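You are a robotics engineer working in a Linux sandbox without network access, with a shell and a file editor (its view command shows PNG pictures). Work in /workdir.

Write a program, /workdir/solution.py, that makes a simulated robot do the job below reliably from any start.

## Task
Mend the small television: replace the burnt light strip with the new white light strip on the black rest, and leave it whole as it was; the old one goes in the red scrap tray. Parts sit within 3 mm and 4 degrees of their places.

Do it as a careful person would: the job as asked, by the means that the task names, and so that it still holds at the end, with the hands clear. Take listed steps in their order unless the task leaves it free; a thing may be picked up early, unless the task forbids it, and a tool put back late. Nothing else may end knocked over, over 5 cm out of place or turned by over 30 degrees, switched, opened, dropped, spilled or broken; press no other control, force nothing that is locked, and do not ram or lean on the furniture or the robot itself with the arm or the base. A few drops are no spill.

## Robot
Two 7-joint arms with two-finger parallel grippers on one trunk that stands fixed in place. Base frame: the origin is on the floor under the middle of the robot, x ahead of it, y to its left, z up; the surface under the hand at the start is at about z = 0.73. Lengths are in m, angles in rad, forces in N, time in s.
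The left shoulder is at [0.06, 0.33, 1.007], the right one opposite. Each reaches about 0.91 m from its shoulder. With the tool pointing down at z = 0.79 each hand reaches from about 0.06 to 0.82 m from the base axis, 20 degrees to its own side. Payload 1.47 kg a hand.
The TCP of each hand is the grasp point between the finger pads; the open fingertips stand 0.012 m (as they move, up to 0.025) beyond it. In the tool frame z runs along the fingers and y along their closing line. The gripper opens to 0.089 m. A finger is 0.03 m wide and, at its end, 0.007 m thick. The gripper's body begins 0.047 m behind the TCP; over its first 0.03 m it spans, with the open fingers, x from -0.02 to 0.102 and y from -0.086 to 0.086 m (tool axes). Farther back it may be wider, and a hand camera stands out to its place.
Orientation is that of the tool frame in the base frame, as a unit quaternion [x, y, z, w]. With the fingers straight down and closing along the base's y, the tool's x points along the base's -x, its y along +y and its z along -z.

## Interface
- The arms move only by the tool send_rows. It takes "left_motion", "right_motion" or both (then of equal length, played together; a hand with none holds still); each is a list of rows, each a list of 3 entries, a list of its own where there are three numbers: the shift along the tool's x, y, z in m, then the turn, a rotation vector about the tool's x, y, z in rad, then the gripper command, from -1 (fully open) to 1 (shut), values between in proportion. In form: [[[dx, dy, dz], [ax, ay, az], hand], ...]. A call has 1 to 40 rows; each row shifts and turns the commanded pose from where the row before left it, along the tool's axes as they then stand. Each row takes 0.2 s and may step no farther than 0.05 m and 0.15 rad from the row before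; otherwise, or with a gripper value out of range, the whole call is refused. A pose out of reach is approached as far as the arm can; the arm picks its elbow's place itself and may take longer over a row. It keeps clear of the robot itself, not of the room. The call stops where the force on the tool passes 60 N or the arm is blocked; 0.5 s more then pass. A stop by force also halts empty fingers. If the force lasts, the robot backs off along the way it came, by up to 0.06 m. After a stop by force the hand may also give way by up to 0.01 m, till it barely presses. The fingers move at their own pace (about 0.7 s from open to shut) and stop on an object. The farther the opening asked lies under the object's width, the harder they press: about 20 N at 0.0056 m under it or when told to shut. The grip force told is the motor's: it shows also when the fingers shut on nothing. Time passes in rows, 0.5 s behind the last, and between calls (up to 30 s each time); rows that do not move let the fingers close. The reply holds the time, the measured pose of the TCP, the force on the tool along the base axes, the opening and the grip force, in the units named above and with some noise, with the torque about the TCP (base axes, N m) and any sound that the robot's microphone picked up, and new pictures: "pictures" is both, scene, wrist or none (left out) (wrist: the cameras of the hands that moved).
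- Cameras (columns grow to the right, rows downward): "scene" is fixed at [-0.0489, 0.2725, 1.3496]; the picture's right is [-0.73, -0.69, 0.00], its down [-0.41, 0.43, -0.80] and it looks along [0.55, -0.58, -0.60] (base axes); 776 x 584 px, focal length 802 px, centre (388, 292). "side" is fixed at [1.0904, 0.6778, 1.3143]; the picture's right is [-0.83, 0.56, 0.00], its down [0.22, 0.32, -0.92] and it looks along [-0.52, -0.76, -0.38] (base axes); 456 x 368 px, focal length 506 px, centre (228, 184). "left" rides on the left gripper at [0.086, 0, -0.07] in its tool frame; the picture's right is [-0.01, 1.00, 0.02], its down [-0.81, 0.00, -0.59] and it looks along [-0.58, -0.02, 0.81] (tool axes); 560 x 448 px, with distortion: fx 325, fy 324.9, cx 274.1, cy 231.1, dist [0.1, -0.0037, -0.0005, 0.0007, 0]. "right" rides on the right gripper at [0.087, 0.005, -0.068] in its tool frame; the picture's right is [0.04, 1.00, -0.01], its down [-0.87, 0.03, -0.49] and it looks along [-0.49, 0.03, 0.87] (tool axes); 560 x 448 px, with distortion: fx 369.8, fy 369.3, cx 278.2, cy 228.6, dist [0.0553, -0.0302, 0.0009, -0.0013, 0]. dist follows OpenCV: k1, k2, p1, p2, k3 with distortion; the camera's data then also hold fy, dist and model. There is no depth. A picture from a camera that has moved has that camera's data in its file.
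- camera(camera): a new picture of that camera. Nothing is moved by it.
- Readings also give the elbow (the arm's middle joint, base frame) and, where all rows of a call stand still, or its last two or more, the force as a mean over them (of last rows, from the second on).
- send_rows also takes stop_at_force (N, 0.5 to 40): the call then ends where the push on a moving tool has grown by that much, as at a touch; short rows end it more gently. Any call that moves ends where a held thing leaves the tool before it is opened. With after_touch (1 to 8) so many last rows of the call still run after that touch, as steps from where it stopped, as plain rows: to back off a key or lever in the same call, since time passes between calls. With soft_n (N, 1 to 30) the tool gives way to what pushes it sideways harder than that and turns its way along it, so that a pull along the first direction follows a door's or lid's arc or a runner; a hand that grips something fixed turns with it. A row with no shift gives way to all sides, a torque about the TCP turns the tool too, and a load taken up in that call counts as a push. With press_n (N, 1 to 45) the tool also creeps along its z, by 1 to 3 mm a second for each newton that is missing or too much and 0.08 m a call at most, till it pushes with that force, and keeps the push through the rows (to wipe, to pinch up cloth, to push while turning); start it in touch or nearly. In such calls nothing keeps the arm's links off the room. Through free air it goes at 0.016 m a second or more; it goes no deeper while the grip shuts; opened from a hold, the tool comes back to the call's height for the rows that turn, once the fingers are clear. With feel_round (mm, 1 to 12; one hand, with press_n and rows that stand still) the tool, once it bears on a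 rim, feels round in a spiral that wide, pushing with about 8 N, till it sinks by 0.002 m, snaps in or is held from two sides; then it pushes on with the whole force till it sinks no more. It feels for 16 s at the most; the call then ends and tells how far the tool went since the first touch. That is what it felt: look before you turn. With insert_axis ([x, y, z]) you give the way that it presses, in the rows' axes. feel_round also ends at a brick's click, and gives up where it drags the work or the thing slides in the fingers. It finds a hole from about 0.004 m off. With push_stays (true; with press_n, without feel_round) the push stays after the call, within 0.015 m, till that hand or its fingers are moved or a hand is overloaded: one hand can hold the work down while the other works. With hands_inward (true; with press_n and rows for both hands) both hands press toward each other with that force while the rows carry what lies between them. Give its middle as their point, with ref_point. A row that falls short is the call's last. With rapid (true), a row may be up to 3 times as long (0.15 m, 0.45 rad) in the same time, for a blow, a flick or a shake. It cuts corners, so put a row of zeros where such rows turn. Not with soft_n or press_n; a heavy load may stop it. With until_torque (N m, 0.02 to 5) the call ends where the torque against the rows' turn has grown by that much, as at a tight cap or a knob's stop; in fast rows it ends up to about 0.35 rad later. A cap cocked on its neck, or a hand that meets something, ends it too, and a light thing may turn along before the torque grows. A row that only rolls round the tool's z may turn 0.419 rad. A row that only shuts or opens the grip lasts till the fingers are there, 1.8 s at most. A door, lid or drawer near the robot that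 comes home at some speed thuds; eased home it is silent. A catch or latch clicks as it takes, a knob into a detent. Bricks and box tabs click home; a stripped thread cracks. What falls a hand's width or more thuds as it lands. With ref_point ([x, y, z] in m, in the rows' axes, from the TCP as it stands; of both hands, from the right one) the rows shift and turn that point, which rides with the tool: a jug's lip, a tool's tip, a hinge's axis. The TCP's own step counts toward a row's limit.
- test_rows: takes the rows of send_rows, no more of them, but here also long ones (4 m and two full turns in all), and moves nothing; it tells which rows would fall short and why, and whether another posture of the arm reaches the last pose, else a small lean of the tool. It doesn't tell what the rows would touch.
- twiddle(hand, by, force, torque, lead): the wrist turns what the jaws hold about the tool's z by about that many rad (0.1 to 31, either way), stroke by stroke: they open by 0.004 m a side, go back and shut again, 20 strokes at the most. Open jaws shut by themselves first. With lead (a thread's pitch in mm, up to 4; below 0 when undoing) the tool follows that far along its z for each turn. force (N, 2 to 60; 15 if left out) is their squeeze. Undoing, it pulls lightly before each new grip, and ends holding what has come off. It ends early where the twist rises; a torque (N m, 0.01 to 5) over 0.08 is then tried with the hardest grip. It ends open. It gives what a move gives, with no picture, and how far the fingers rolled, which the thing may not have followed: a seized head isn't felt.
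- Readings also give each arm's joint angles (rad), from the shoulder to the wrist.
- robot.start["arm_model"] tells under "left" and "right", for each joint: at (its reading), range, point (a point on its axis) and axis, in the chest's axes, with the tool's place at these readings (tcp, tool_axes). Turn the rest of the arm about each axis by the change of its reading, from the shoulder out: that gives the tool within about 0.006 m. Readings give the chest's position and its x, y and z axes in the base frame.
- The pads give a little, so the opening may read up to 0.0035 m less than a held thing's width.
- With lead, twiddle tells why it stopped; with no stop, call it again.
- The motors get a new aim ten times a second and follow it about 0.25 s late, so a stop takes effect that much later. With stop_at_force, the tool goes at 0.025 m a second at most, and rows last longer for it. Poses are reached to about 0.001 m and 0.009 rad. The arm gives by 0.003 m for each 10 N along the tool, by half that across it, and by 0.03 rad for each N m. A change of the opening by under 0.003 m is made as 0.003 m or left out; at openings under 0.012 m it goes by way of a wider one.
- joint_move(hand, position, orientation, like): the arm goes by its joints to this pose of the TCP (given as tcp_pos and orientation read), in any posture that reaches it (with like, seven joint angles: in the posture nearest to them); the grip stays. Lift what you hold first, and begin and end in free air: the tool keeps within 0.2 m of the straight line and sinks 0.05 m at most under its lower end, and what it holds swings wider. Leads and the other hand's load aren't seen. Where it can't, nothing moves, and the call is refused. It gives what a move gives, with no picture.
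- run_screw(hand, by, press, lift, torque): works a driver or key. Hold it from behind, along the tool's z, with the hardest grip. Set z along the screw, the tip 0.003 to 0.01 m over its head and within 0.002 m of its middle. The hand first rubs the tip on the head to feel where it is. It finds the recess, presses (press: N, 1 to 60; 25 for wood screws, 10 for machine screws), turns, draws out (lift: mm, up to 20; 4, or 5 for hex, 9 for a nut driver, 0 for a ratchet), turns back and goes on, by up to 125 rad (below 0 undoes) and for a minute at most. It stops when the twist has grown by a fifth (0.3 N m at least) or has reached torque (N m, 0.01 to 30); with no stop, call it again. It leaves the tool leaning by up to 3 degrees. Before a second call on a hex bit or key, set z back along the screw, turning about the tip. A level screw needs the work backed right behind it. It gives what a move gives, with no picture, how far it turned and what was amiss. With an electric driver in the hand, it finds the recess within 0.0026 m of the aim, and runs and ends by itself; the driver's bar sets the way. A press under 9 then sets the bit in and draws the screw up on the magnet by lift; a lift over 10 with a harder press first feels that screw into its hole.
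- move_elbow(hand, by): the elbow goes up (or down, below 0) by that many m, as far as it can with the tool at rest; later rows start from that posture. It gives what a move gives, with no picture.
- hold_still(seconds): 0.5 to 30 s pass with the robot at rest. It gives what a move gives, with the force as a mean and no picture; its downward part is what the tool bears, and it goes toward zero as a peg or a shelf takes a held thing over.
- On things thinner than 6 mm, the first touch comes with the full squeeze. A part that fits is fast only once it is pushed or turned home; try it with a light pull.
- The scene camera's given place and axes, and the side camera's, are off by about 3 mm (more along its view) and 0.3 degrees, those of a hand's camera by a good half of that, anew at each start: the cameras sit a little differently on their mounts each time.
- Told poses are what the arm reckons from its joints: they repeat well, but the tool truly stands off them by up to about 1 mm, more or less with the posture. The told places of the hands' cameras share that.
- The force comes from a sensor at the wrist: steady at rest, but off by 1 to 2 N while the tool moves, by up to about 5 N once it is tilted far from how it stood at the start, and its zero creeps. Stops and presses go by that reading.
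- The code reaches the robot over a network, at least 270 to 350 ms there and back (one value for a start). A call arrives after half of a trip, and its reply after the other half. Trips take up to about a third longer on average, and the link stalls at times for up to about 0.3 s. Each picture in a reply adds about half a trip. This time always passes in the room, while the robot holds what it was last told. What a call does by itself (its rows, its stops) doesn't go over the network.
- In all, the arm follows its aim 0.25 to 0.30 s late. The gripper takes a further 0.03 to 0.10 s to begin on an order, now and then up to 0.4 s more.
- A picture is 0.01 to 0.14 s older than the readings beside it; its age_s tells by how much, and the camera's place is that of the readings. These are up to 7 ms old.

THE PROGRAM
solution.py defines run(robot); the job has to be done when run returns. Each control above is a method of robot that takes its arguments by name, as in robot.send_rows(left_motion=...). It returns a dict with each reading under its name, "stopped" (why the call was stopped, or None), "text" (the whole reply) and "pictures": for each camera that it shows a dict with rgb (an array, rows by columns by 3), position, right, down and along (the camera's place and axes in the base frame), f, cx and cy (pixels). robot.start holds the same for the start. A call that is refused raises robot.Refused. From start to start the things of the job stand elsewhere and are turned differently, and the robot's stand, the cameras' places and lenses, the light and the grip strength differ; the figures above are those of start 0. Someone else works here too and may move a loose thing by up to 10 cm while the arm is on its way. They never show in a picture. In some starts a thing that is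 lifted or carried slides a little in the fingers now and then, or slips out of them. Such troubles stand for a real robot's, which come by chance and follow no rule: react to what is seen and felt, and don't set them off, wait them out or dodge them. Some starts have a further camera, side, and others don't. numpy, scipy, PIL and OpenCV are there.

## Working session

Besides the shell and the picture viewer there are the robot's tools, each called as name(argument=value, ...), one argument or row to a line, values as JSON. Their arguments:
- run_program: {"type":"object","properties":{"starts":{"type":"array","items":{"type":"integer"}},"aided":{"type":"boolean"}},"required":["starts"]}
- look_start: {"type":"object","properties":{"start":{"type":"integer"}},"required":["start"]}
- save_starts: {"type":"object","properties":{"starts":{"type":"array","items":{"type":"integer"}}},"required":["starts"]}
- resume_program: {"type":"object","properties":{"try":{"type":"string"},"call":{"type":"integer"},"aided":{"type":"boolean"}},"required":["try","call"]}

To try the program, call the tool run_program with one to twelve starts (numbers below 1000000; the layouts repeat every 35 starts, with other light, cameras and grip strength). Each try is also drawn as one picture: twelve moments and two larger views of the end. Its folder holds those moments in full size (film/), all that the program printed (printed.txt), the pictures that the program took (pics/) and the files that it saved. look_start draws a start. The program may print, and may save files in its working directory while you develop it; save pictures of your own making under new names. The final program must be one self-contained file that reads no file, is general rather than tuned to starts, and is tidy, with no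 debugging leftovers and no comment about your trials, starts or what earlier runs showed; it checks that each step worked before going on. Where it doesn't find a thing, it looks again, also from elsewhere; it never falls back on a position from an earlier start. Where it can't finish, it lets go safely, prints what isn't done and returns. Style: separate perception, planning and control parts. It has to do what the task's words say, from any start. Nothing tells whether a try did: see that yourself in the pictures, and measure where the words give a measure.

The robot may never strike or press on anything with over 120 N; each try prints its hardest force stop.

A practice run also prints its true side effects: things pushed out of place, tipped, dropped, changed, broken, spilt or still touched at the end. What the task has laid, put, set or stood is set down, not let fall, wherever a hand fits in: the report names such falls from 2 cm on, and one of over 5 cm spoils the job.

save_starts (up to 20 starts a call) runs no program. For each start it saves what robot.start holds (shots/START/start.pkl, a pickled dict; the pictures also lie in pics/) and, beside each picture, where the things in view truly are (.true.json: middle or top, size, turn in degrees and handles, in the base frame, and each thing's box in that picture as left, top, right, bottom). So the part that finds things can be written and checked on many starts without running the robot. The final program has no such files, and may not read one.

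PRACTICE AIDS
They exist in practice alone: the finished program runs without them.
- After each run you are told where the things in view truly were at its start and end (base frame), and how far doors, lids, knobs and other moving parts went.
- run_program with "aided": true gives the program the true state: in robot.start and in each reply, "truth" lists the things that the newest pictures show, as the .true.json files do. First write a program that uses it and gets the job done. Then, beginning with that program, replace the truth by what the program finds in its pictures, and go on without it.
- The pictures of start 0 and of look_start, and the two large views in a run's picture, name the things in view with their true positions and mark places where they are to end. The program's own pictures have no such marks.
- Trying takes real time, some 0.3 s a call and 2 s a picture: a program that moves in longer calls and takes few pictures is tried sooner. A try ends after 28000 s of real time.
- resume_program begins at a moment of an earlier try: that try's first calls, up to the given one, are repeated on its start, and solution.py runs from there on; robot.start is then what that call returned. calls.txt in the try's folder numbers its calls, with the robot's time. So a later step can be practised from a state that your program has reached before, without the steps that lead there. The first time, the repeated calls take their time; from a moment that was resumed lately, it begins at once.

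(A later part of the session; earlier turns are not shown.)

View /tmp/m.png

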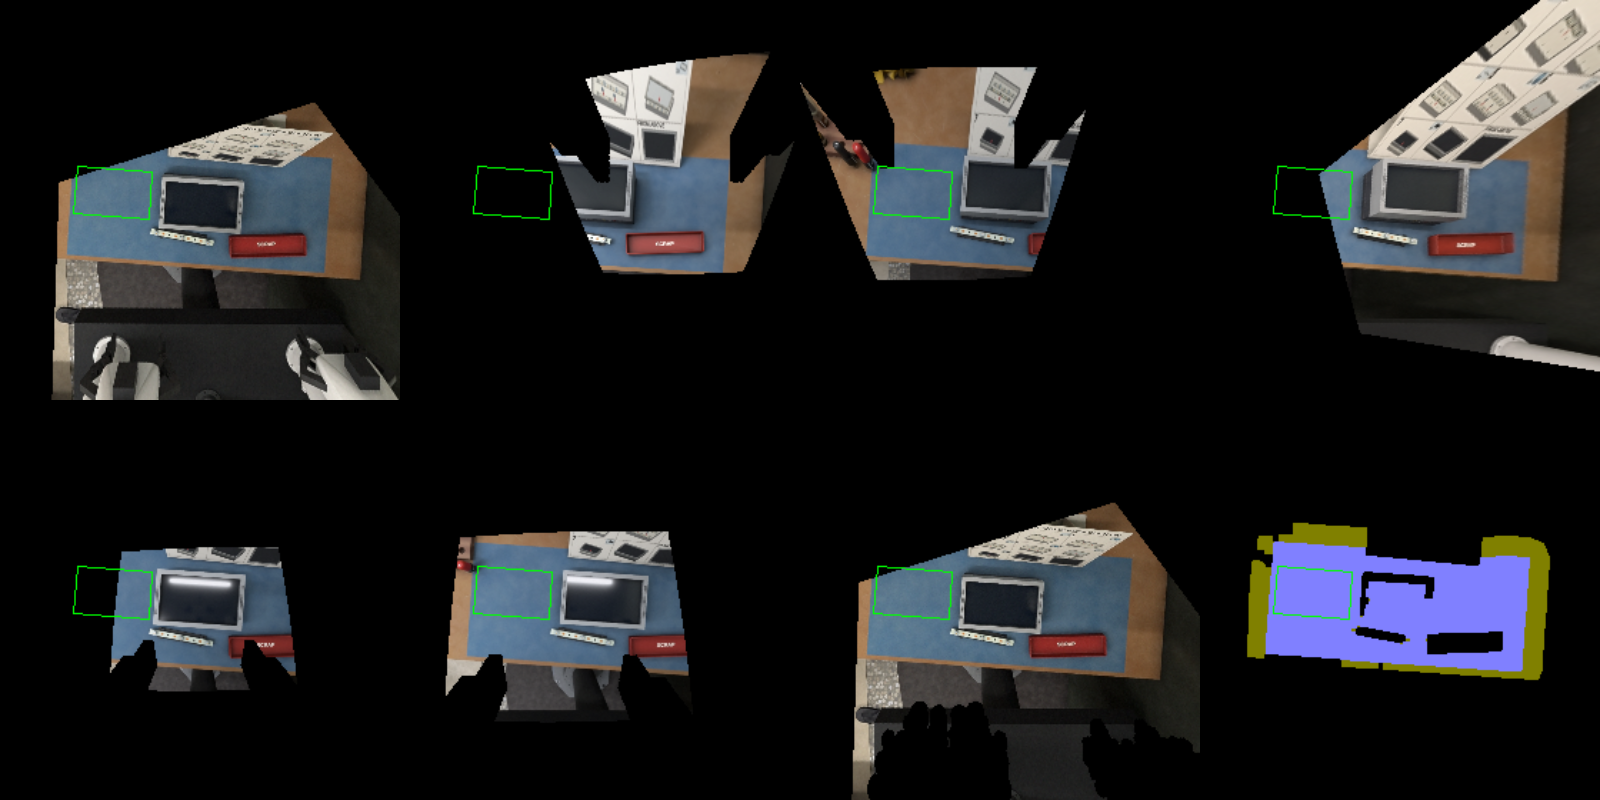

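View /tmp/m2.png

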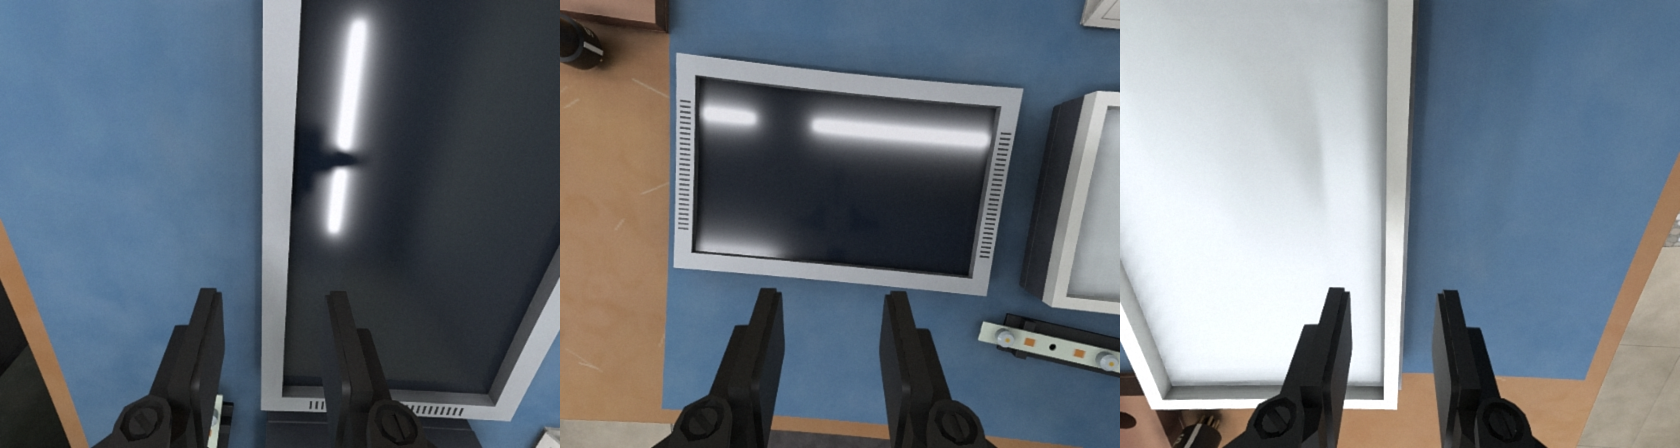

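```bash
cd /workdir && wc -l src/*.py && cat src/10_geometry.py src/20_view.py
```

```text
   141 src/10_geometry.py
   231 src/20_view.py
   241 src/30_parts.py
   218 src/35_finding.py
   458 src/40_planning.py
   119 src/50_control.py
   365 src/60_skills.py
   265 src/70_job.py
  2038 total
import contextlib
import functools
import itertools
from dataclasses import dataclass

import cv2
import numpy as np
from scipy import fft
from scipy.spatial import ConvexHull
from scipy.spatial.distance import cdist
from scipy.spatial.transform import Rotation

# =============================================================================
# Geometry: poses are 4 x 4 matrices, lengths are in m
# =============================================================================

X, Y, Z = np.eye(3)
HANDS = ("left", "right")
SIDE = {"left": 1.0, "right": -1.0}
OTHER = {"left": "right", "right": "left"}
FULL_OPENING = 0.0889
FINGER_HALF_WIDTH = 0.015


def pose_of(rotation, position):
    pose = np.eye(4)
    pose[:3, :3], pose[:3, 3] = rotation, position
    return pose


def shift(x=0.0, y=0.0, z=0.0):
    return pose_of(np.eye(3), (x, y, z))


def turn(axis, angle=1.0):
    return pose_of(cv2.Rodrigues(np.asarray(axis, float) * angle)[0], (0, 0, 0))


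def turn_about(point, axis, angle):
    return shift(*point) @ turn(axis, angle) @ shift(*-point)


def inverse(pose):
    return pose_of(pose[:3, :3].T, -pose[:3, :3].T @ pose[:3, 3])


def apply(pose, points):
    return np.asarray(points) @ pose[:3, :3].T + pose[:3, 3]


def rotation_vector(rotation):
    return Rotation.from_matrix(rotation[:3, :3]).as_rotvec()


def yaw_of(pose):
    return np.arctan2(-pose[0, 1], pose[1, 1])


def tilt_of(pose):
    return np.arccos(np.clip(pose[2, 2], -1, 1))


def level(position, yaw):
    return shift(*position) @ turn(Z, yaw)


def unit(vectors):
    return vectors / np.maximum(np.linalg.norm(vectors, axis=-1, keepdims=True), 1e-12)


def difference(pose, other):
    """Distance and angle between two poses."""
    return (np.linalg.norm(pose[:3, 3] - other[:3, 3]),
            np.linalg.norm(rotation_vector(inverse(pose) @ other)))


def facing(pose, like):
    """Of the two alike-looking poses of a symmetric part, the one turned most like `like`."""
    return pose if pose[:3, 1] @ like[:3, 1] >= 0 else pose @ turn(Z, np.pi)


def raised(pose, height):
    return shift(z=height) @ pose


def between(pose, other, share):
    turned = pose @ turn(rotation_vector(inverse(pose) @ other), share)
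    return pose_of(turned[:3, :3], (1 - share) * pose[:3, 3] + share * other[:3, 3])


def steps_between(pose, other, count):
    return [between(pose, other, share) for share in np.linspace(0, 1, count + 1)]


def box_corners(xs, ys, zs):
    return np.array(list(itertools.product(xs, ys, zs)), float)


def box_surface(box, spacing):
    """Points all over the faces of an (xs, ys, zs) box."""
    points = box_corners(*(np.linspace(low, high, int((high - low) / spacing) + 2) for low, high in box))
    return points[np.isclose(points[:, :, None], np.array(box)).any((1, 2))]


def grown(box, margin):
    return np.array(box) + (-margin, margin)


def tip_length(opening):
    """How far the fingertips stand beyond the TCP; they swing on 55 mm links."""
    return np.sqrt(0.055 ** 2 - (opening / 2 - 0.009) ** 2) - 0.030


def hand_boxes(opening):
    """A hand's shape in the tool frame as (xs, ys, zs) boxes: six for the fingers, then camera and body."""
    pad, tip, half = opening / 2, tip_length(opening), FINGER_HALF_WIDTH
    fingers = [((-half, half), sorted((side * pad, side * (pad + thickness))), zs) for side in (1, -1)
               for thickness, zs in ((0.007, (tip - 0.018, tip)), (0.015, (tip - 0.04, tip - 0.018)),
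                                     (0.042, (-0.077, tip - 0.04)))]
    return fingers + [((0.055, 0.115), (-0.028, 0.028), (-0.11, -0.05)), ((0.04, 0.1), (-0.02, 0.02), (-0.17, -0.11)),
                      ((-0.06, 0.04), (-0.065, 0.065), (-0.18, -0.077)), ((-0.02, 0.02), (-0.05, 0.05), (-0.077, -0.047))]


@functools.lru_cache
def hand_points(opening, spacing):
    return np.vstack([box_surface(box, spacing) for box in hand_boxes(opening)])


def finger_balls(opening):
    """Rows of x, y, z and radius that cover the fingers, in the tool frame."""
    return np.insert(np.vstack([box_surface(box, 0.015) for box in hand_boxes(opening)[:6]]), 3, 0.007, axis=1)


def downward(yaw, lean=0.0):
    """A tool that points down, leaning about its closing line; a positive lean lifts the camera's side."""
    return turn(Z, yaw) @ turn(Y, np.pi + lean)


class Trouble(Exception):
    """A step can't be done, or it didn't work."""


# =============================================================================
# Perception
# =============================================================================

class View:
    """One picture with its camera; a hand's picture also knows the tool's pose and opening."""

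    def __init__(self, picture, tool=None, opening=None, mount_error=np.eye(4)):
        self.rgb = np.asarray(picture["rgb"], np.float32)
        self.tool, self.opening = tool, opening
        axes = np.column_stack([picture[key] for key in ("right", "down", "along")])
        self.camera = pose_of(Rotation.from_matrix(axes).as_matrix(), picture["position"])
        self.focal = np.array([picture["f"], picture.get("fy", picture["f"])], float)
        self.centre = np.array([picture["cx"], picture["cy"]], float) - 0.5
        self.distortion = np.array(picture.get("dist", np.zeros(5)), float)
        self.open_area = np.zeros(self.rgb.shape[:2], np.uint8)
        self.open_area[4:-4, 4:-4] = 1
        self._channels = {}
        if tool is not None:
            self.camera = tool @ mount_error @ inverse(tool) @ self.camera
            for box in hand_boxes(opening)[:6]:
                self.hide(apply(tool, box_corners(*grown(box, 0.001))))

    @property
    def eye(self):
        return self.camera[:3, 3]

    def project(self, points, camera=None):
        """Pixels of points; those well outside the field of view land far off the picture."""
        local = apply(inverse(self.camera if camera is None else camera), points)
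        depth = np.maximum(local[..., 2], 1e-3)
        x, y = np.clip(local[..., 0] / depth, -5, 5), np.clip(local[..., 1] / depth, -5, 5)
        k1, k2, p1, p2, k3 = self.distortion
        r2 = np.minimum(x * x + y * y, 1.7)
        radial = 1 + r2 * (k1 + r2 * (k2 + r2 * k3))
        bent = np.stack([x * radial + 2 * p1 * x * y + p2 * (r2 + 2 * x * x),
                         y * radial + 2 * p2 * x * y + p1 * (r2 + 2 * y * y)], -1)
        return bent * self.focal + self.centre

    def on_plane(self, pixel, height):
        """The point at this height that a pixel shows."""
        bent = ((np.asarray(pixel, float) - self.centre) / self.focal).reshape(1, 1, 2)
        straight = cv2.undistortPoints(bent, np.eye(3), self.distortion).ravel()
        ray = self.camera[:3, :3] @ np.append(straight, 1.0)
        return self.eye + ray * (height - self.eye[2]) / ray[2]

    def hide(self, corners):
        """Leave out of all measurements what a convex body covers."""
        hull = cv2.convexHull(np.rint(self.project(corners)).astype(np.int32))
        cv2.fillConvexPoly(self.open_area, hull, 0)

    def hide_balls(self, balls):
        depths = apply(inverse(self.camera), balls[:, :3])[:, 2]
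        for pixel, radius, depth in zip(self.project(balls[:, :3]), balls[:, 3], depths):
            if depth > radius:
                cv2.circle(self.open_area, np.rint(pixel).astype(int).tolist(), int(self.focal[0] * radius / depth), 0, -1)

    def frames(self, points, camera=None, border=12):
        """Whether all the points lie inside the picture."""
        pixels = self.project(points, camera)
        return bool(np.all((pixels > border) & (pixels < np.array(self.open_area.shape[::-1]) - border)))

    def shows(self, pixels):
        rows, columns = self.open_area.shape
        return self.open_area[np.clip(np.rint(pixels[..., 1]), 0, rows - 1).astype(int),
                              np.clip(np.rint(pixels[..., 0]), 0, columns - 1).astype(int)] > 0

    def channel(self, weights):
        """A mix of the logarithms of red, green and blue, so that the exposure drops out of its steps."""
        if weights not in self._channels:
            self._channels[weights] = np.log(self.rgb + 20) @ np.float32(weights)
        return self._channels[weights]


def sample(image, pixels):
    flat = pixels.reshape(len(pixels), -1, 2).astype(np.float32)
    values = cv2.remap(image, flat, None, cv2.INTER_LINEAR, borderMode=cv2.BORDER_REPLICATE)
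    return values.reshape(pixels.shape[:-1] + image.shape[2:])


BRIGHTNESS, REDNESS, BLUENESS = (0.3, 0.4, 0.3), (1.0, -1.0, 0.0), (-1.0, 0.0, 1.0)
CRIMSON = (1.0, -2.0, 1.0)    # tells red from the brown of wood


@dataclass
class Edges:
    """Points on a part's edges, with the edge's direction and the side on which the channel is higher."""
    points: np.ndarray
    tangents: np.ndarray
    uphill: np.ndarray

    def __add__(self, other):
        return Edges(*(np.vstack(pair) for pair in zip(vars(self).values(), vars(other).values())))

    def __getitem__(self, chosen):
        return Edges(self.points[chosen], self.tangents[chosen], self.uphill[chosen])

    def moved(self, pose):
        return Edges(apply(pose, self.points), self.tangents @ pose[:3, :3].T, self.uphill @ pose[:3, :3].T)


NO_EDGES = Edges(*np.zeros((3, 0, 3)))


def circle(middle, radius, count=10):
    """A level circle round a dark spot."""
    angles = np.arange(count) * 2 * np.pi / count
    outward = np.column_stack([np.cos(angles), np.sin(angles), np.zeros(count)])
    return Edges(middle + radius * outward, np.cross(Z, outward), outward)


def line(start, end, uphill, spacing):
    start, end = np.array(start, float), np.array(end, float)
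    count = max(2, round(np.linalg.norm(end - start) / spacing))
    points = np.linspace(start, end, count + 2)[1:-1]
    return Edges(points, np.tile(unit(end - start), (count, 1)), np.tile(uphill, (count, 1)).astype(float))


@dataclass
class Matches:
    """Where one view shows a model's edge points, and which of them it could have shown."""
    view: View
    edges: Edges
    pixels: np.ndarray
    normals: np.ndarray
    expected: Edges


def match_edges(view, edges, pose, weights, reach, least_step=0.02):
    """Look across each edge, `reach` pixels to either side, for a step of the right sign."""
    placed = edges.moved(pose)
    pixels = view.project(placed.points)
    along = unit(view.project(placed.points + 1e-3 * placed.tangents) - pixels)
    normals = along[:, ::-1] * (1, -1)
    normals *= np.sign(np.sum(normals * (view.project(placed.points + 1e-3 * placed.uphill) - pixels), 1))[:, None]
    seen = view.shows(pixels) & view.shows(pixels + reach * normals) & view.shows(pixels - reach * normals)
    edges, pixels, along, normals = edges[seen], pixels[seen], along[seen], normals[seen]
    if not seen.any():
        return Matches(view, edges, pixels, normals, edges)
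    offsets = np.arange(-reach - 1.5, reach + 1.6, 0.5)
    grid = (pixels[:, None, None] + offsets[None, :, None, None] * normals[:, None, None]
            + np.arange(-2, 3)[None, None, :, None] * along[:, None, None])
    colours = sample(view.rgb, grid).mean(2)
    ahead, behind, offsets = colours[:, 4:], colours[:, :-4], offsets[2:-2]
    steps = np.log((ahead + 20) / (behind + 20)) @ weights
    is_peak = (steps[:, 1:-1] >= steps[:, :-2]) & (steps[:, 1:-1] >= steps[:, 2:])
    merit = np.sqrt(np.maximum(steps[:, 1:-1], 0)) * is_peak * np.exp(-0.5 * (offsets[1:-1] / reach) ** 2)
    index, best = np.arange(len(pixels)), merit.argmax(1) + 1
    # The step's middle is taken in plain intensities: logarithms would draw it to the dark side.
    mix = weights / (ahead[index, best] + behind[index, best] + 40)
    slopes = np.einsum("nkc,nc->nk", ahead - behind, mix) * (np.abs(offsets - offsets[best, None]) <= 1.5)
    slopes = np.maximum(slopes - 0.5 * slopes.max(1, keepdims=True), 1e-9)
    found = pixels + normals * (slopes @ offsets / slopes.sum(1))[:, None]
    good = (merit.max(1) > 0) & (steps[index, best] > least_step)
    return Matches(view, edges[good], found[good], normals[good], edges)


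def robust_solve(residuals, freedom, prior, tolerance):
    """Gauss-Newton on pixel residuals, with each unknown held near `prior` by its `freedom`."""
    values = np.zeros(len(freedom))
    start = residuals(values)
    jacobian = np.column_stack([(residuals(1e-5 * axis) - start) / 1e-5 for axis in np.eye(len(freedom))])
    stiffness = 1 / np.maximum(freedom, 1e-7) ** 2
    errors = start
    for width in tolerance * np.array([3, 2, 1.5, 1, 1, 1]):
        weighted = jacobian.T / (1 + (errors / width) ** 2) ** 2
        values = np.linalg.solve(weighted @ jacobian + np.diag(stiffness), stiffness * prior - weighted @ start)
        errors = start + jacobian @ values
    return values, errors


def nudge(values):
    """A small shift, turn and growth as one matrix."""
    return shift(*values[:3]) @ turn(values[3:6]) @ np.diag([1 + values[6]] * 3 + [1])


def pixel_errors(matches, pose):
    return np.concatenate([np.sum((m.view.project(apply(pose, m.edges.points)) - m.pixels) * m.normals, 1)
                           for m in matches])


def finger_outline():
    """The outline of the open fingertips as the hand's own camera sees it, in the tool frame."""
    pad, tip, back, front = FULL_OPENING / 2, 0.0106, -0.0152, 0.0144
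    edges = NO_EDGES
    for side in (1, -1):
        inner, outer = side * pad, side * (pad + 0.0071)
        edges += line((-0.011, inner, tip), (0.011, inner, tip), -side * Y, 0.0015)
        edges += line((back, inner, tip - 0.005), (back, inner, tip - 0.022), -side * Y, 0.0015)
        edges += line((front, inner + side * 0.002, tip), (front, outer - side * 0.0006, tip), Z, 0.0007)
        edges += line((0.015, outer, tip - 0.004), (0.015, outer, tip - 0.014), side * Y, 0.0015)
    return edges


def measure_mount_error(pictures, tools):
    """How a hand's camera sits off its told place, from where it sees its own open fingers."""
    views = [View(picture) for picture in pictures]
    for view, tool in zip(views, tools):
        view.camera = inverse(tool) @ view.camera
    best, best_share = np.eye(4), 0.0
    for depth in (0.0, -0.005, 0.005):
        pose = shift(-0.6 * depth, 0, 0.8 * depth)
        for reach in (14, 8, 4, 2):
            matches = [match_edges(view, finger_outline(), pose, BRIGHTNESS, reach, 0.1) for view in views]
            step, errors = robust_solve(lambda values: pixel_errors(matches, pose @ shift(*values)),
                                        np.full(3, 0.01), np.zeros(3), reach / 3)
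            pose = pose @ shift(*step)
        share = np.sum(np.abs(errors) < 0.7) / max(1, sum(len(m.expected.points) for m in matches))
        if share > best_share:
            best, best_share = inverse(pose), share
    return best, best_share


class TopView:
    """A level grid on which pictures are laid out as if seen from straight above."""

    def __init__(self, middle, radius, cell):
        self.cell = cell
        self.xs, self.ys = (middle[i] + np.arange(-radius, radius, cell) for i in (0, 1))

    def pixels(self, view, plane):
        """Pixels of the grid's points; `plane` is the pose of the grid."""
        xs, ys = np.meshgrid(self.xs, self.ys, indexing="ij")
        return view.project(apply(plane, np.stack([xs, ys, np.zeros_like(xs)], -1)))

    def cells(self, points):
        index = np.rint((np.asarray(points)[..., :2] - (self.xs[0], self.ys[0])) / self.cell).astype(int)
        index = np.clip(index, 0, (len(self.xs) - 1, len(self.ys) - 1))
        return index[..., 0], index[..., 1]
```

```bash
cd /workdir && cat src/30_parts.py
```

```text
# --- What the parts look like. Sizes are nominal; one measured factor scales them all. ---

def rectangle(half, uphill_inward, spacing, middle=(0, 0, 0)):
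    """The four sides of a level rectangle, each with its outward direction."""
    for across, along in ((X, Y), (Y, X)):
        for outward in (across, -across):
            mid, reach = middle + outward * np.append(half, 0), along * np.append(half, 0)
            yield line(mid - reach, mid + reach, -outward if uphill_inward else outward, spacing), outward


def wall_angle(edges, wall_normal, depth, eye):
    """Under what angle an eye sees the wall below each edge point; negative where it is hidden."""
    sight = eye - edges.points
    return depth * (sight @ wall_normal) / np.sum(sight ** 2, 1)


def typical(views, points, weights, quantile=0.5):
    """A channel's typical value over those points that the views show; NaN if they show none."""
    values = []
    for view in views:
        pixels = view.project(points)
        values.extend(sample(view.channel(weights), pixels)[view.shows(pixels)])
    return np.quantile(values, quantile) if values else np.nan


class Part:
    """A part's long axis is its y; `pose` is where it was last known to be."""
    channel = BRIGHTNESS
    search_cell = 0.0025
    least_support = 40
    edge_tolerance = 0.0003
    pose = None

    def __init__(self, name, scale, half, heights):
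        self.name, self.scale = name, scale
        self.half = scale * np.array(half)
        self.bottom, self.top = scale * np.array(heights)

    def edges(self, eye=None):
        """The edges to be seen from `eye`, which is given in the part's frame."""
        raise NotImplementedError

    def plausible(self, views, pose):
        """Whether the colours at this pose are the part's."""
        return True

    def box(self):
        return (-self.half[0], self.half[0]), (-self.half[1], self.half[1]), (self.bottom, self.top)

    def blocks(self):
        """The boxes that a hand has to stay out of."""
        return [self.box()]

    def covers(self, points, margin=0.0):
        """Whether points lie within the part's outline, as seen from above."""
        return bool(np.all(np.abs(apply(inverse(self.pose), points)[..., :2]) < self.half + margin))

    def corners(self, pose=None, margin=0.0):
        xs, ys, zs = self.box()
        return apply(self.pose if pose is None else pose, box_corners(*grown((xs, ys), margin), zs))


class Hollow(Part):
    """A floor with a rim round it; the origin is in the middle, level with the rim's top."""

    def __init__(self, name, scale, half, height, rim, depth):
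        super().__init__(name, scale, half, (-height, 0.0))
        self.rim, self.depth = scale * rim, scale * depth

    def blocks(self):
        (xs, ys, zs), (x, y) = self.box(), self.half - self.rim
        return [(xs, ys, (zs[0], -self.depth)), ((xs[0], -x), ys, zs), ((x, xs[1]), ys, zs),
                (xs, (ys[0], -y), zs), (xs, (y, ys[1]), zs)]


class Panel(Hollow):
    """A sheet in a bright frame; when it is home, its top lies `seat_height` above the case's rim."""

    def __init__(self, name, scale, half, height, rim, depth, side_height, seat_height, dark):
        super().__init__(name, scale, half, height, rim, depth)
        self.side_height, self.seat_height, self.dark = scale * side_height, scale * seat_height, dark
        self.grip_width = self.rim

    def edges(self, eye=None):
        found = NO_EDGES
        for half, sign, depth in ((self.half, 1, self.side_height), (self.half - self.rim, -1, self.depth)):
            for side, outward in rectangle(half, sign > 0, 0.005):
                if eye is not None:    # a wall seen as a sliver would blur the edge above it
                    angle = wall_angle(side, sign * outward, depth, eye)
                    side = side[(angle < 0.001) | (angle > 0.012)]
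                found += side
        return found

    def plausible(self, views, pose):
        ring = sum((side for side, _ in rectangle(self.half - self.rim / 2, True, 0.02)), NO_EDGES).points
        rim = typical(views, apply(pose, ring), BRIGHTNESS)
        sheet = typical(views, apply(pose, np.vstack([0.3 * ring, 0.6 * ring])), BRIGHTNESS, 0.3)    # lamps mirror in glass
        return np.isnan(rim - sheet) or (rim - sheet > 0.35) == self.dark


def screen_part(scale):
    return Panel("screen", scale, (0.0837, 0.1327), height=0.029, rim=0.0137, depth=0.009,
                 side_height=0.029, seat_height=0.023, dark=True)


def diffuser_part(scale):
    return Panel("diffuser", scale, (0.080, 0.129), height=0.017, rim=0.009, depth=0.010,
                 side_height=0.012, seat_height=0.012, dark=False)


class Strip(Part):
    """A light strip; the origin is in the middle of the board's upper face."""
    search_cell = 0.0015
    least_support = 22
    PADS = (-0.066, -0.022, 0.022, 0.066)
    LENSES = (-0.09, 0.0, 0.09)

    def __init__(self, scale, burnt):
        super().__init__("burnt strip" if burnt else "new strip", scale, (0.009, 0.110), (-0.002, 0.0077))
        self.burnt, self.grip_width = burnt, scale * 0.015
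        self.outline_shows = not burnt    # the white board's does, until it is over the case's white floor

    def blocks(self):
        (xs, ys, _), lens = self.box(), np.array([-0.5, 0.5]) * self.grip_width
        return [(xs, ys, (self.bottom, 0.0))] + [(lens, lens + y * self.scale, (0.0, self.top)) for y in self.LENSES]

    def pads(self):
        size, spots = self.scale * np.array([0.00355, 0.00448]), self.scale * np.array(self.PADS)
        return sum((side for y in spots for side, _ in rectangle(size, False, 0.0025, y * Y)), NO_EDGES)

    def edges(self, eye=None):
        found, lenses = self.pads(), self.scale * np.array(self.LENSES)
        if not self.burnt:
            found = sum((circle(y * Y + self.top * Z, 0.00195 * self.scale) for y in lenses), found)
        elif eye is None:    # the soot round the lenses is good enough for a search
            found = sum((circle(y * Y, 0.0085 * self.scale) for y in lenses), found)
        if self.outline_shows:
            outline = sum((side for side, _ in rectangle(self.half, True, 0.004)), NO_EDGES)
            found += outline[np.abs(outline.points[:, 1:2] - lenses).min(1) > 0.012]
        return found

    def shade(self, views, pose, channel, xs=(-0.0065, 0.0065), ys=PADS, z=0.0):
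        """A channel's value at these spots; by default that of the bare board."""
        return typical(views, apply(pose, self.scale * box_corners(xs, ys, (z,))), channel)

    def plausible(self, views, pose):
        shade = functools.partial(self.shade, views, pose)
        pads_are_copper = shade(REDNESS, (0,)) > shade(REDNESS) + 0.05
        if not self.burnt:
            return pads_are_copper
        spots = [shade(BRIGHTNESS, (-0.0025, 0.0025), (y,), 0.003 * (y in self.LENSES)) for y in self.PADS + self.LENSES]
        darker = shade(BRIGHTNESS, (0,), (-0.055, -0.034, 0.034, 0.055)) - np.array(spots)
        return not pads_are_copper and shade(BLUENESS) < -0.2 and np.sum(darker > 0.15) >= 3 + 2 * np.sum(darker <= 0.15)


class Post(Part):
    """A support post, a cylinder with a pointed top; the origin is in the middle of its foot."""
    channel = BLUENESS
    least_support = 16

    def __init__(self, scale):
        super().__init__("post", scale, (0.007, 0.007), (0.0, 0.0184))
        self.grip_width = scale * 0.014
        rings = ((0.007, 0.0), (0.007, 0.013), (0.001, 0.0184))
        self.skin = scale * np.vstack([circle(height * Z, radius, 36).points for radius, height in rings])

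    def edges(self, eye=None):
        middle = self.skin.mean(0)
        sight, *across = np.linalg.svd([middle - eye])[2]
        rays = self.skin - eye
        flat = 1000 * (rays @ np.transpose(across)) / (rays @ sight)[:, None]
        corners = self.skin[cv2.convexHull(flat.astype(np.float32), returnPoints=False).ravel()]
        following = np.roll(corners, 1, 0)
        points = (corners + following) / 2
        return Edges(points, unit(following - corners), unit(middle - points))


class Case(Hollow):
    """The open case, with a seat for a strip on either side (-1, 1) and a pin at either end of each."""
    search_cell = 0.002
    least_support = 20
    edge_tolerance = 0.0011    # the strips have play on their pins

    def __init__(self, scale):
        super().__init__("case", scale, (0.080, 0.129), height=0.038, rim=0.004, depth=0.026)
        self.strip = Strip(scale, burnt=False)
        self.filled_seats = (-1, 1)
        self.pin_height = scale * 0.007    # above a seated strip

    def seat(self, side):
        return shift(side * 0.038 * self.scale, 0, -self.strip.bottom - self.depth)

    def pin(self, side, end):
        """Where a post's foot is when the post is home."""
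        return self.seat(side) @ shift(y=end * 0.045 * self.scale)

    def lane(self, end):
        """Where a loose post can stand between the strips."""
        return shift(0, end * 0.08 * self.scale, -self.depth)

    def holds_strip_at(self, pose):
        """Whether a strip at this pose would lie along one of those that the case holds."""
        across = apply(inverse(self.pose) @ pose, (0.05 * Y, -0.05 * Y))[:, 0]
        return self.covers(pose[:3, 3]) and any(np.allclose(across, self.seat(side)[0, 3], atol=0.01)
                                                for side in self.filled_seats)

    def edges(self, eye=None):
        found = sum((self.strip.pads().moved(self.seat(side)) for side in self.filled_seats), NO_EDGES)
        for side, outward in rectangle(self.half - self.rim, True, 0.005):
            if eye is not None and wall_angle(side, -outward, 1.0, eye)[0] > 0:
                side = side.moved(shift(z=-0.002 * self.scale))    # the white lining ends below the rim
            found += side
        return found

    def plausible(self, views, pose):
        return not self.filled_seats or any(self.strip.plausible(views, pose @ self.seat(side))
                                            for side in self.filled_seats)


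class Tray(Hollow):
    channel = REDNESS
    least_support = 25
    edge_tolerance = 0.0013    # its rim is round

    def __init__(self, scale):
        super().__init__("scrap tray", scale, (0.035, 0.130), height=0.022, rim=0.003, depth=0.018)

    def edges(self, eye=None):
        found = NO_EDGES
        for side, outward in rectangle(self.half, True, 0.006):
            if eye is not None:
                wall_shows = wall_angle(side, outward, 1.0, eye)[0] > 0
                side = side.moved(shift(z=self.bottom + 0.0015 if wall_shows else -0.0015))
            found += side
        return found

    def plausible(self, views, pose):
        floor = box_corners((-0.02, 0.02), np.linspace(-0.1, 0.1, 6), (-self.depth / 2,))
        return all(typical(views, apply(pose, floor), channel) > 0.15 for channel in (REDNESS, CRIMSON))
```

```bash
cd /workdir && cat src/35_finding.py
```

```text
# --- Finding a part: a coarse search over a plane, then a fit of its edges in the pictures. ---

# What a fit may change: shifts along and turns about the part's axes, and its size.
LEVEL_AT_HEIGHT = np.array([1, 1, 0, 0, 0, 8, 0])
LEVEL = np.array([1, 1, 1, 0, 0, 8, 0])
ANY_POSE = np.array([1, 1, 1, 8, 8, 8, 0])
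ANY_SIZE = np.array([0, 0, 0, 0, 0, 0, 8])


@dataclass
class Sighting:
    pose: np.ndarray
    growth: float    # size relative to the model
    support: int     # edge points that the pictures confirm
    share: float     # ... as a share of those in view, along or across the part, whichever is less
    whole: bool      # whether edges both along and across the part were in view


def fit(part, views, guess, freedom, slack=0.005):
    """Refine a pose that is at most about `slack` off."""
    pose, total = guess, np.zeros(7)
    for fraction in (1, 0.7, 0.45, 0.25, 0.1, 0):
        matches, reaches = [], []
        for view in views:
            pixels_per_metre = view.focal[0] / np.linalg.norm(view.eye - pose[:3, 3])
            reaches.append(np.clip(round(fraction * slack * pixels_per_metre), 3, 30))
            edges = part.edges(apply(np.linalg.inv(pose), view.eye))
            matches.append(match_edges(view, edges, pose, part.channel, reaches[-1]))
        if sum(len(m.pixels) for m in matches) < 10:
            return Sighting(guess, 1.0, 0, 0.0, False)
        step, errors = robust_solve(lambda values: pixel_errors(matches, pose @ nudge(values)),
                                    freedom * slack / 2, -total, max(reaches) / 2.5)
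        pose, total = pose @ nudge(step), total + step
    confirmed = sum((m.edges for m in matches), NO_EDGES)[np.abs(errors) < max(1.2, part.edge_tolerance * pixels_per_metre)]
    found, expected = (np.bincount(np.abs(edges.tangents[:, 1]) > 0.5, minlength=2)
                       for edges in (confirmed, sum((m.expected for m in matches), NO_EDGES)))
    growth, in_view = np.linalg.norm(pose[:3, 0]), expected >= 5
    return Sighting(pose_of(pose[:3, :3] / growth, pose[:3, 3]), growth, found.sum(),
                    np.min(found[in_view] / expected[in_view], initial=1.0), in_view.all())


def slope_field(part, views, grid, plane):
    """Directions in which the part's channel rises on a plane, as complex numbers of at most unit size."""
    field, count = 0j, 0.0
    for view in views:
        pixels = grid.pixels(view, plane)
        image = cv2.GaussianBlur(sample(view.channel(part.channel), pixels), (0, 0), 0.9)
        seen = cv2.erode(view.shows(pixels).astype(np.uint8), np.ones((5, 5)))
        along_x, along_y = np.gradient(image)
        slope = along_x + 1j * along_y
        field, count = field + seen * slope / (np.abs(slope) + 0.04), count + seen
    return (field / np.sqrt(np.maximum(count, 1))).astype(np.complex64)


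def search(part, views, plane, radius, yaw_range=np.pi / 2, count=3):
    """The likeliest poses, with scores, within `radius` of a plane's origin and `yaw_range` of its axes."""
    grid = TopView((0, 0), radius + np.linalg.norm(part.half) + 0.005, part.search_cell)
    size = (fft.next_fast_len(len(grid.xs)),) * 2
    spectrum = fft.fft2(slope_field(part, views, grid, plane), size)
    near = np.hypot(grid.xs[:, None], grid.ys) <= radius
    edges, peaks = part.edges(), []
    for yaw in np.arange(-yaw_range, yaw_range, np.radians(1.5)):
        turned, pattern = edges.moved(turn(Z, yaw)), np.zeros(size, np.complex64)
        cells = np.rint(turned.points[:, :2] / grid.cell).astype(int)
        np.add.at(pattern, tuple(cells.T), turned.uphill[:, 0] + 1j * turned.uphill[:, 1])
        scores = fft.ifft2(spectrum * np.conj(fft.fft2(pattern))).real[:len(near), :len(near)] * near
        i, j = np.unravel_index(scores.argmax(), scores.shape)
        peaks.append((scores[i, j] / len(cells), plane @ level((grid.xs[i], grid.ys[j], 0), yaw)))
    distinct = []
    for score, pose in sorted(peaks, key=lambda peak: -peak[0]):
        gaps = [difference(pose, other) for _, other in distinct]
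        if len(distinct) < count and all(distance > 0.008 or angle > 0.1 for distance, angle in gaps):
            distinct.append((score, pose))
    return distinct


def best_sighting(part, views, guesses, freedom, slack=0.005, least_share=0.6, partly=False):
    """The best supported fit that looks like the part, or None. With `partly`, its ends may be out of view."""
    def merit(sighting):
        return sighting.support * sighting.share * (sighting.whole or partly)

    sightings = [fit(part, views, guess, freedom, slack) for guess in guesses]
    if sightings and max(sightings, key=merit).share < 0.85:    # a fit may have caught on a neighbouring edge
        guess = guesses[np.argmax([merit(sighting) for sighting in sightings])]
        sightings += [fit(part, views, guess @ shift(*slack * way), freedom, 0.7 * slack) for way in (X, -X, Y, -Y)]
    return max((s for s in sightings if merit(s) and s.share >= least_share and s.support >= part.least_support
                and part.plausible(views, s.pose)), key=merit, default=None)


def spot_screen(view, plane, radius):
    """The screen as it would be if it lay in `plane`, whatever its size; None if the view doesn't show it."""
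    peaks = []
    for scale in (0.88, 0.92, 0.96, 1.0, 1.04, 1.08, 1.12):
        part = screen_part(scale)
        part.search_cell = 0.005
        peaks += [(score, pose, part) for score, pose in search(part, [view], plane, radius, count=1)]
    _, guess, part = max(peaks, key=lambda peak: peak[0])
    sighting = best_sighting(part, [view], [guess], LEVEL_AT_HEIGHT + ANY_SIZE, 0.008)
    if sighting:
        sighting.growth *= part.scale
    return sighting


def measure_screen(views, near):
    """The screen's pose and size, from where the lines of sight of two views to its middle meet."""
    sightings = [spot_screen(view, near, 0.15) for view in views]
    if not all(sightings):
        return None
    rays = [s.pose[:3, 3] - view.eye for s, view in zip(sightings, views)]
    stretch = np.linalg.lstsq(np.column_stack([rays[0], -rays[1]]), views[1].eye - views[0].eye, rcond=None)[0][0]
    scale = sightings[0].growth * stretch
    guess = pose_of(sightings[0].pose[:3, :3], views[0].eye + stretch * rays[0])
    sighting = best_sighting(screen_part(scale), views, [guess], LEVEL + ANY_SIZE)
    if sighting:
        sighting.growth *= scale
    return sighting


def blue_spots(view, case, height):
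    """Where, at this height, the blue things inside the case would stand."""
    floor = apply(case.pose, box_corners(*grown(case.box()[:2], -0.006), (-case.depth, -0.008)))
    inside = np.zeros_like(view.open_area)
    cv2.fillConvexPoly(inside, cv2.convexHull(np.rint(view.project(floor)).astype(np.int32)), 1)
    inside = (inside & view.open_area) > 0
    if not inside.any():
        return []
    blueness = cv2.blur(view.channel(BLUENESS), (3, 3))
    blue = inside & (blueness > np.median(blueness[inside]) + 0.2)
    _, _, stats, middles = cv2.connectedComponentsWithStats(blue.astype(np.uint8))
    return [view.on_plane(middle, height) for middle, stat in zip(middles[1:], stats[1:]) if stat[-1] > 80]


class Bench:
    """What is known of the work place: the table's height, the bare parts of its mat, and the parts."""

    def __init__(self, screen_pose, scale):
        self.screen, self.diffuser, self.case = screen_part(scale), diffuser_part(scale), Case(scale)
        self.old_strip, self.new_strip, self.tray = Strip(scale, True), Strip(scale, False), Tray(scale)
        self.posts = {(side, end): Post(scale) for side in (-1, 1) for end in (-1, 1)}
        self.screen.pose = screen_pose
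        self.case.pose = raised(screen_pose, -self.screen.seat_height)
        self.in_set = [self.case, self.screen]    # the parts that move when the case moves
        self.table = self.case.pose[2, 3] + self.case.bottom
        self.grid = TopView(screen_pose[:2, 3], 0.7, 0.005)
        self.bare_mat = self.bare = None

    def placed_parts(self):
        parts = self.screen, self.diffuser, self.case, self.old_strip, self.new_strip, self.tray, *self.posts.values()
        return [part for part in parts if part.pose is not None]

    def note(self, part, pose):
        """Record where a part was seen. The case, or a panel on it, also tells where the rest of the set is."""
        if part in self.in_set and isinstance(part, Hollow):
            change = self.on_table(part, pose) @ inverse(self.on_table(part, part.pose))
            for other in self.in_set:
                other.pose = change @ other.pose
        part.pose = pose

    def put_in_set(self, part, place):
        part.pose = self.case.pose @ place
        if part not in self.in_set:
            self.in_set.append(part)

    def take_from_set(self, part):
        if part in self.in_set:
            self.in_set.remove(part)

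    def on_table(self, part, pose):
        return level((*pose[:2, 3], self.table - part.bottom), yaw_of(pose))

    def fallen(self, part):
        """Where a part that has left the fingers is likely to lie."""
        if part in self.in_set:
            return part.pose
        floors = [self.table]
        for other in (self.case, self.screen, self.diffuser, self.tray):
            if other is not part and other.pose is not None and other.covers(part.pose[:3, 3]):
                floors.append(other.pose[2, 3] - (0.0 if isinstance(part, Panel) else other.depth))
        return level((*part.pose[:2, 3], min(part.pose[2, 3], max(floors) - part.bottom)), yaw_of(part.pose))

    def guesses(self, part, views, near, radius):
        """Rough poses of what looks like the part, within a radius and at the heights where it may lie."""
        if isinstance(part, Post):
            floor = self.case.pose[2, 3] - self.case.depth
            others = [post.pose[:2, 3] for post in self.posts.values() if post is not part]
            return [level((*spot[:2], floor), yaw_of(near)) for spot in blue_spots(views[0], self.case, floor + part.top / 2)
                    if cdist([spot[:2]], others).min() > 0.01]
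        heights = [near[2, 3]]
        if part not in self.in_set and part is not self.tray:
            lying = self.table - part.bottom
            heights += [height for height in (lying + 0.005, lying + 0.03) if abs(height - near[2, 3]) > 0.01]
        return [pose for height in heights
                for _, pose in search(part, views, level((*near[:2, 3], height), yaw_of(near)), radius)
                if not (part is self.new_strip and self.case.holds_strip_at(pose))]

    def map_mat(self, views):
        """Mark where the views show the blue mat that lies round the set, and the bare wood just beside it."""
        places = np.stack(np.meshgrid(self.grid.xs, self.grid.ys, [0.0], indexing="ij"), -1)[:, :, 0]
        from_set = (np.abs(apply(inverse(self.case.pose), places)[..., :2]) - self.case.half).max(-1)
        labels = cv2.connectedComponents(self.same_hue(views, (from_set > 0.02) & (from_set < 0.2), blue=True))[1]
        self.bare_mat = np.isin(labels, labels[(from_set < 0.15) & (labels > 0)])
        from_mat = cv2.distanceTransform(np.uint8(~self.bare_mat), cv2.DIST_L2, 3) * self.grid.cell
        wood = self.same_hue(views, (from_mat > 0.04) & (from_mat < 0.11), blue=False) & (from_mat < 0.07)
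        self.bare = cv2.morphologyEx(wood | self.bare_mat, cv2.MORPH_CLOSE, np.ones((3, 3)))

    def same_hue(self, views, region, blue):
        """The cells that some view shows in the usual bluish, or else reddish, hue of a region."""
        alike = np.zeros(region.shape, np.uint8)
        for view in views:
            pixels = self.grid.pixels(view, shift(z=self.table))
            colours = np.log(sample(cv2.blur(view.rgb, (3, 3)), pixels) + 6)
            hue, seen = colours[..., :0:-1] - colours[..., :1], view.shows(pixels)
            samples = hue[seen & region & (hue[..., 0] > 0.15 if blue else hue[..., 0] < -0.25)]
            if len(samples) > 200:
                usual = np.median(samples, 0)
                alike |= seen & (np.linalg.norm(hue - usual, axis=-1) < 0.05 + (0.3 if blue else 0.2) * abs(usual[0]))
        return cv2.morphologyEx(cv2.morphologyEx(alike, cv2.MORPH_CLOSE, np.ones((2, 2))), cv2.MORPH_OPEN, np.ones((5, 5)))
```

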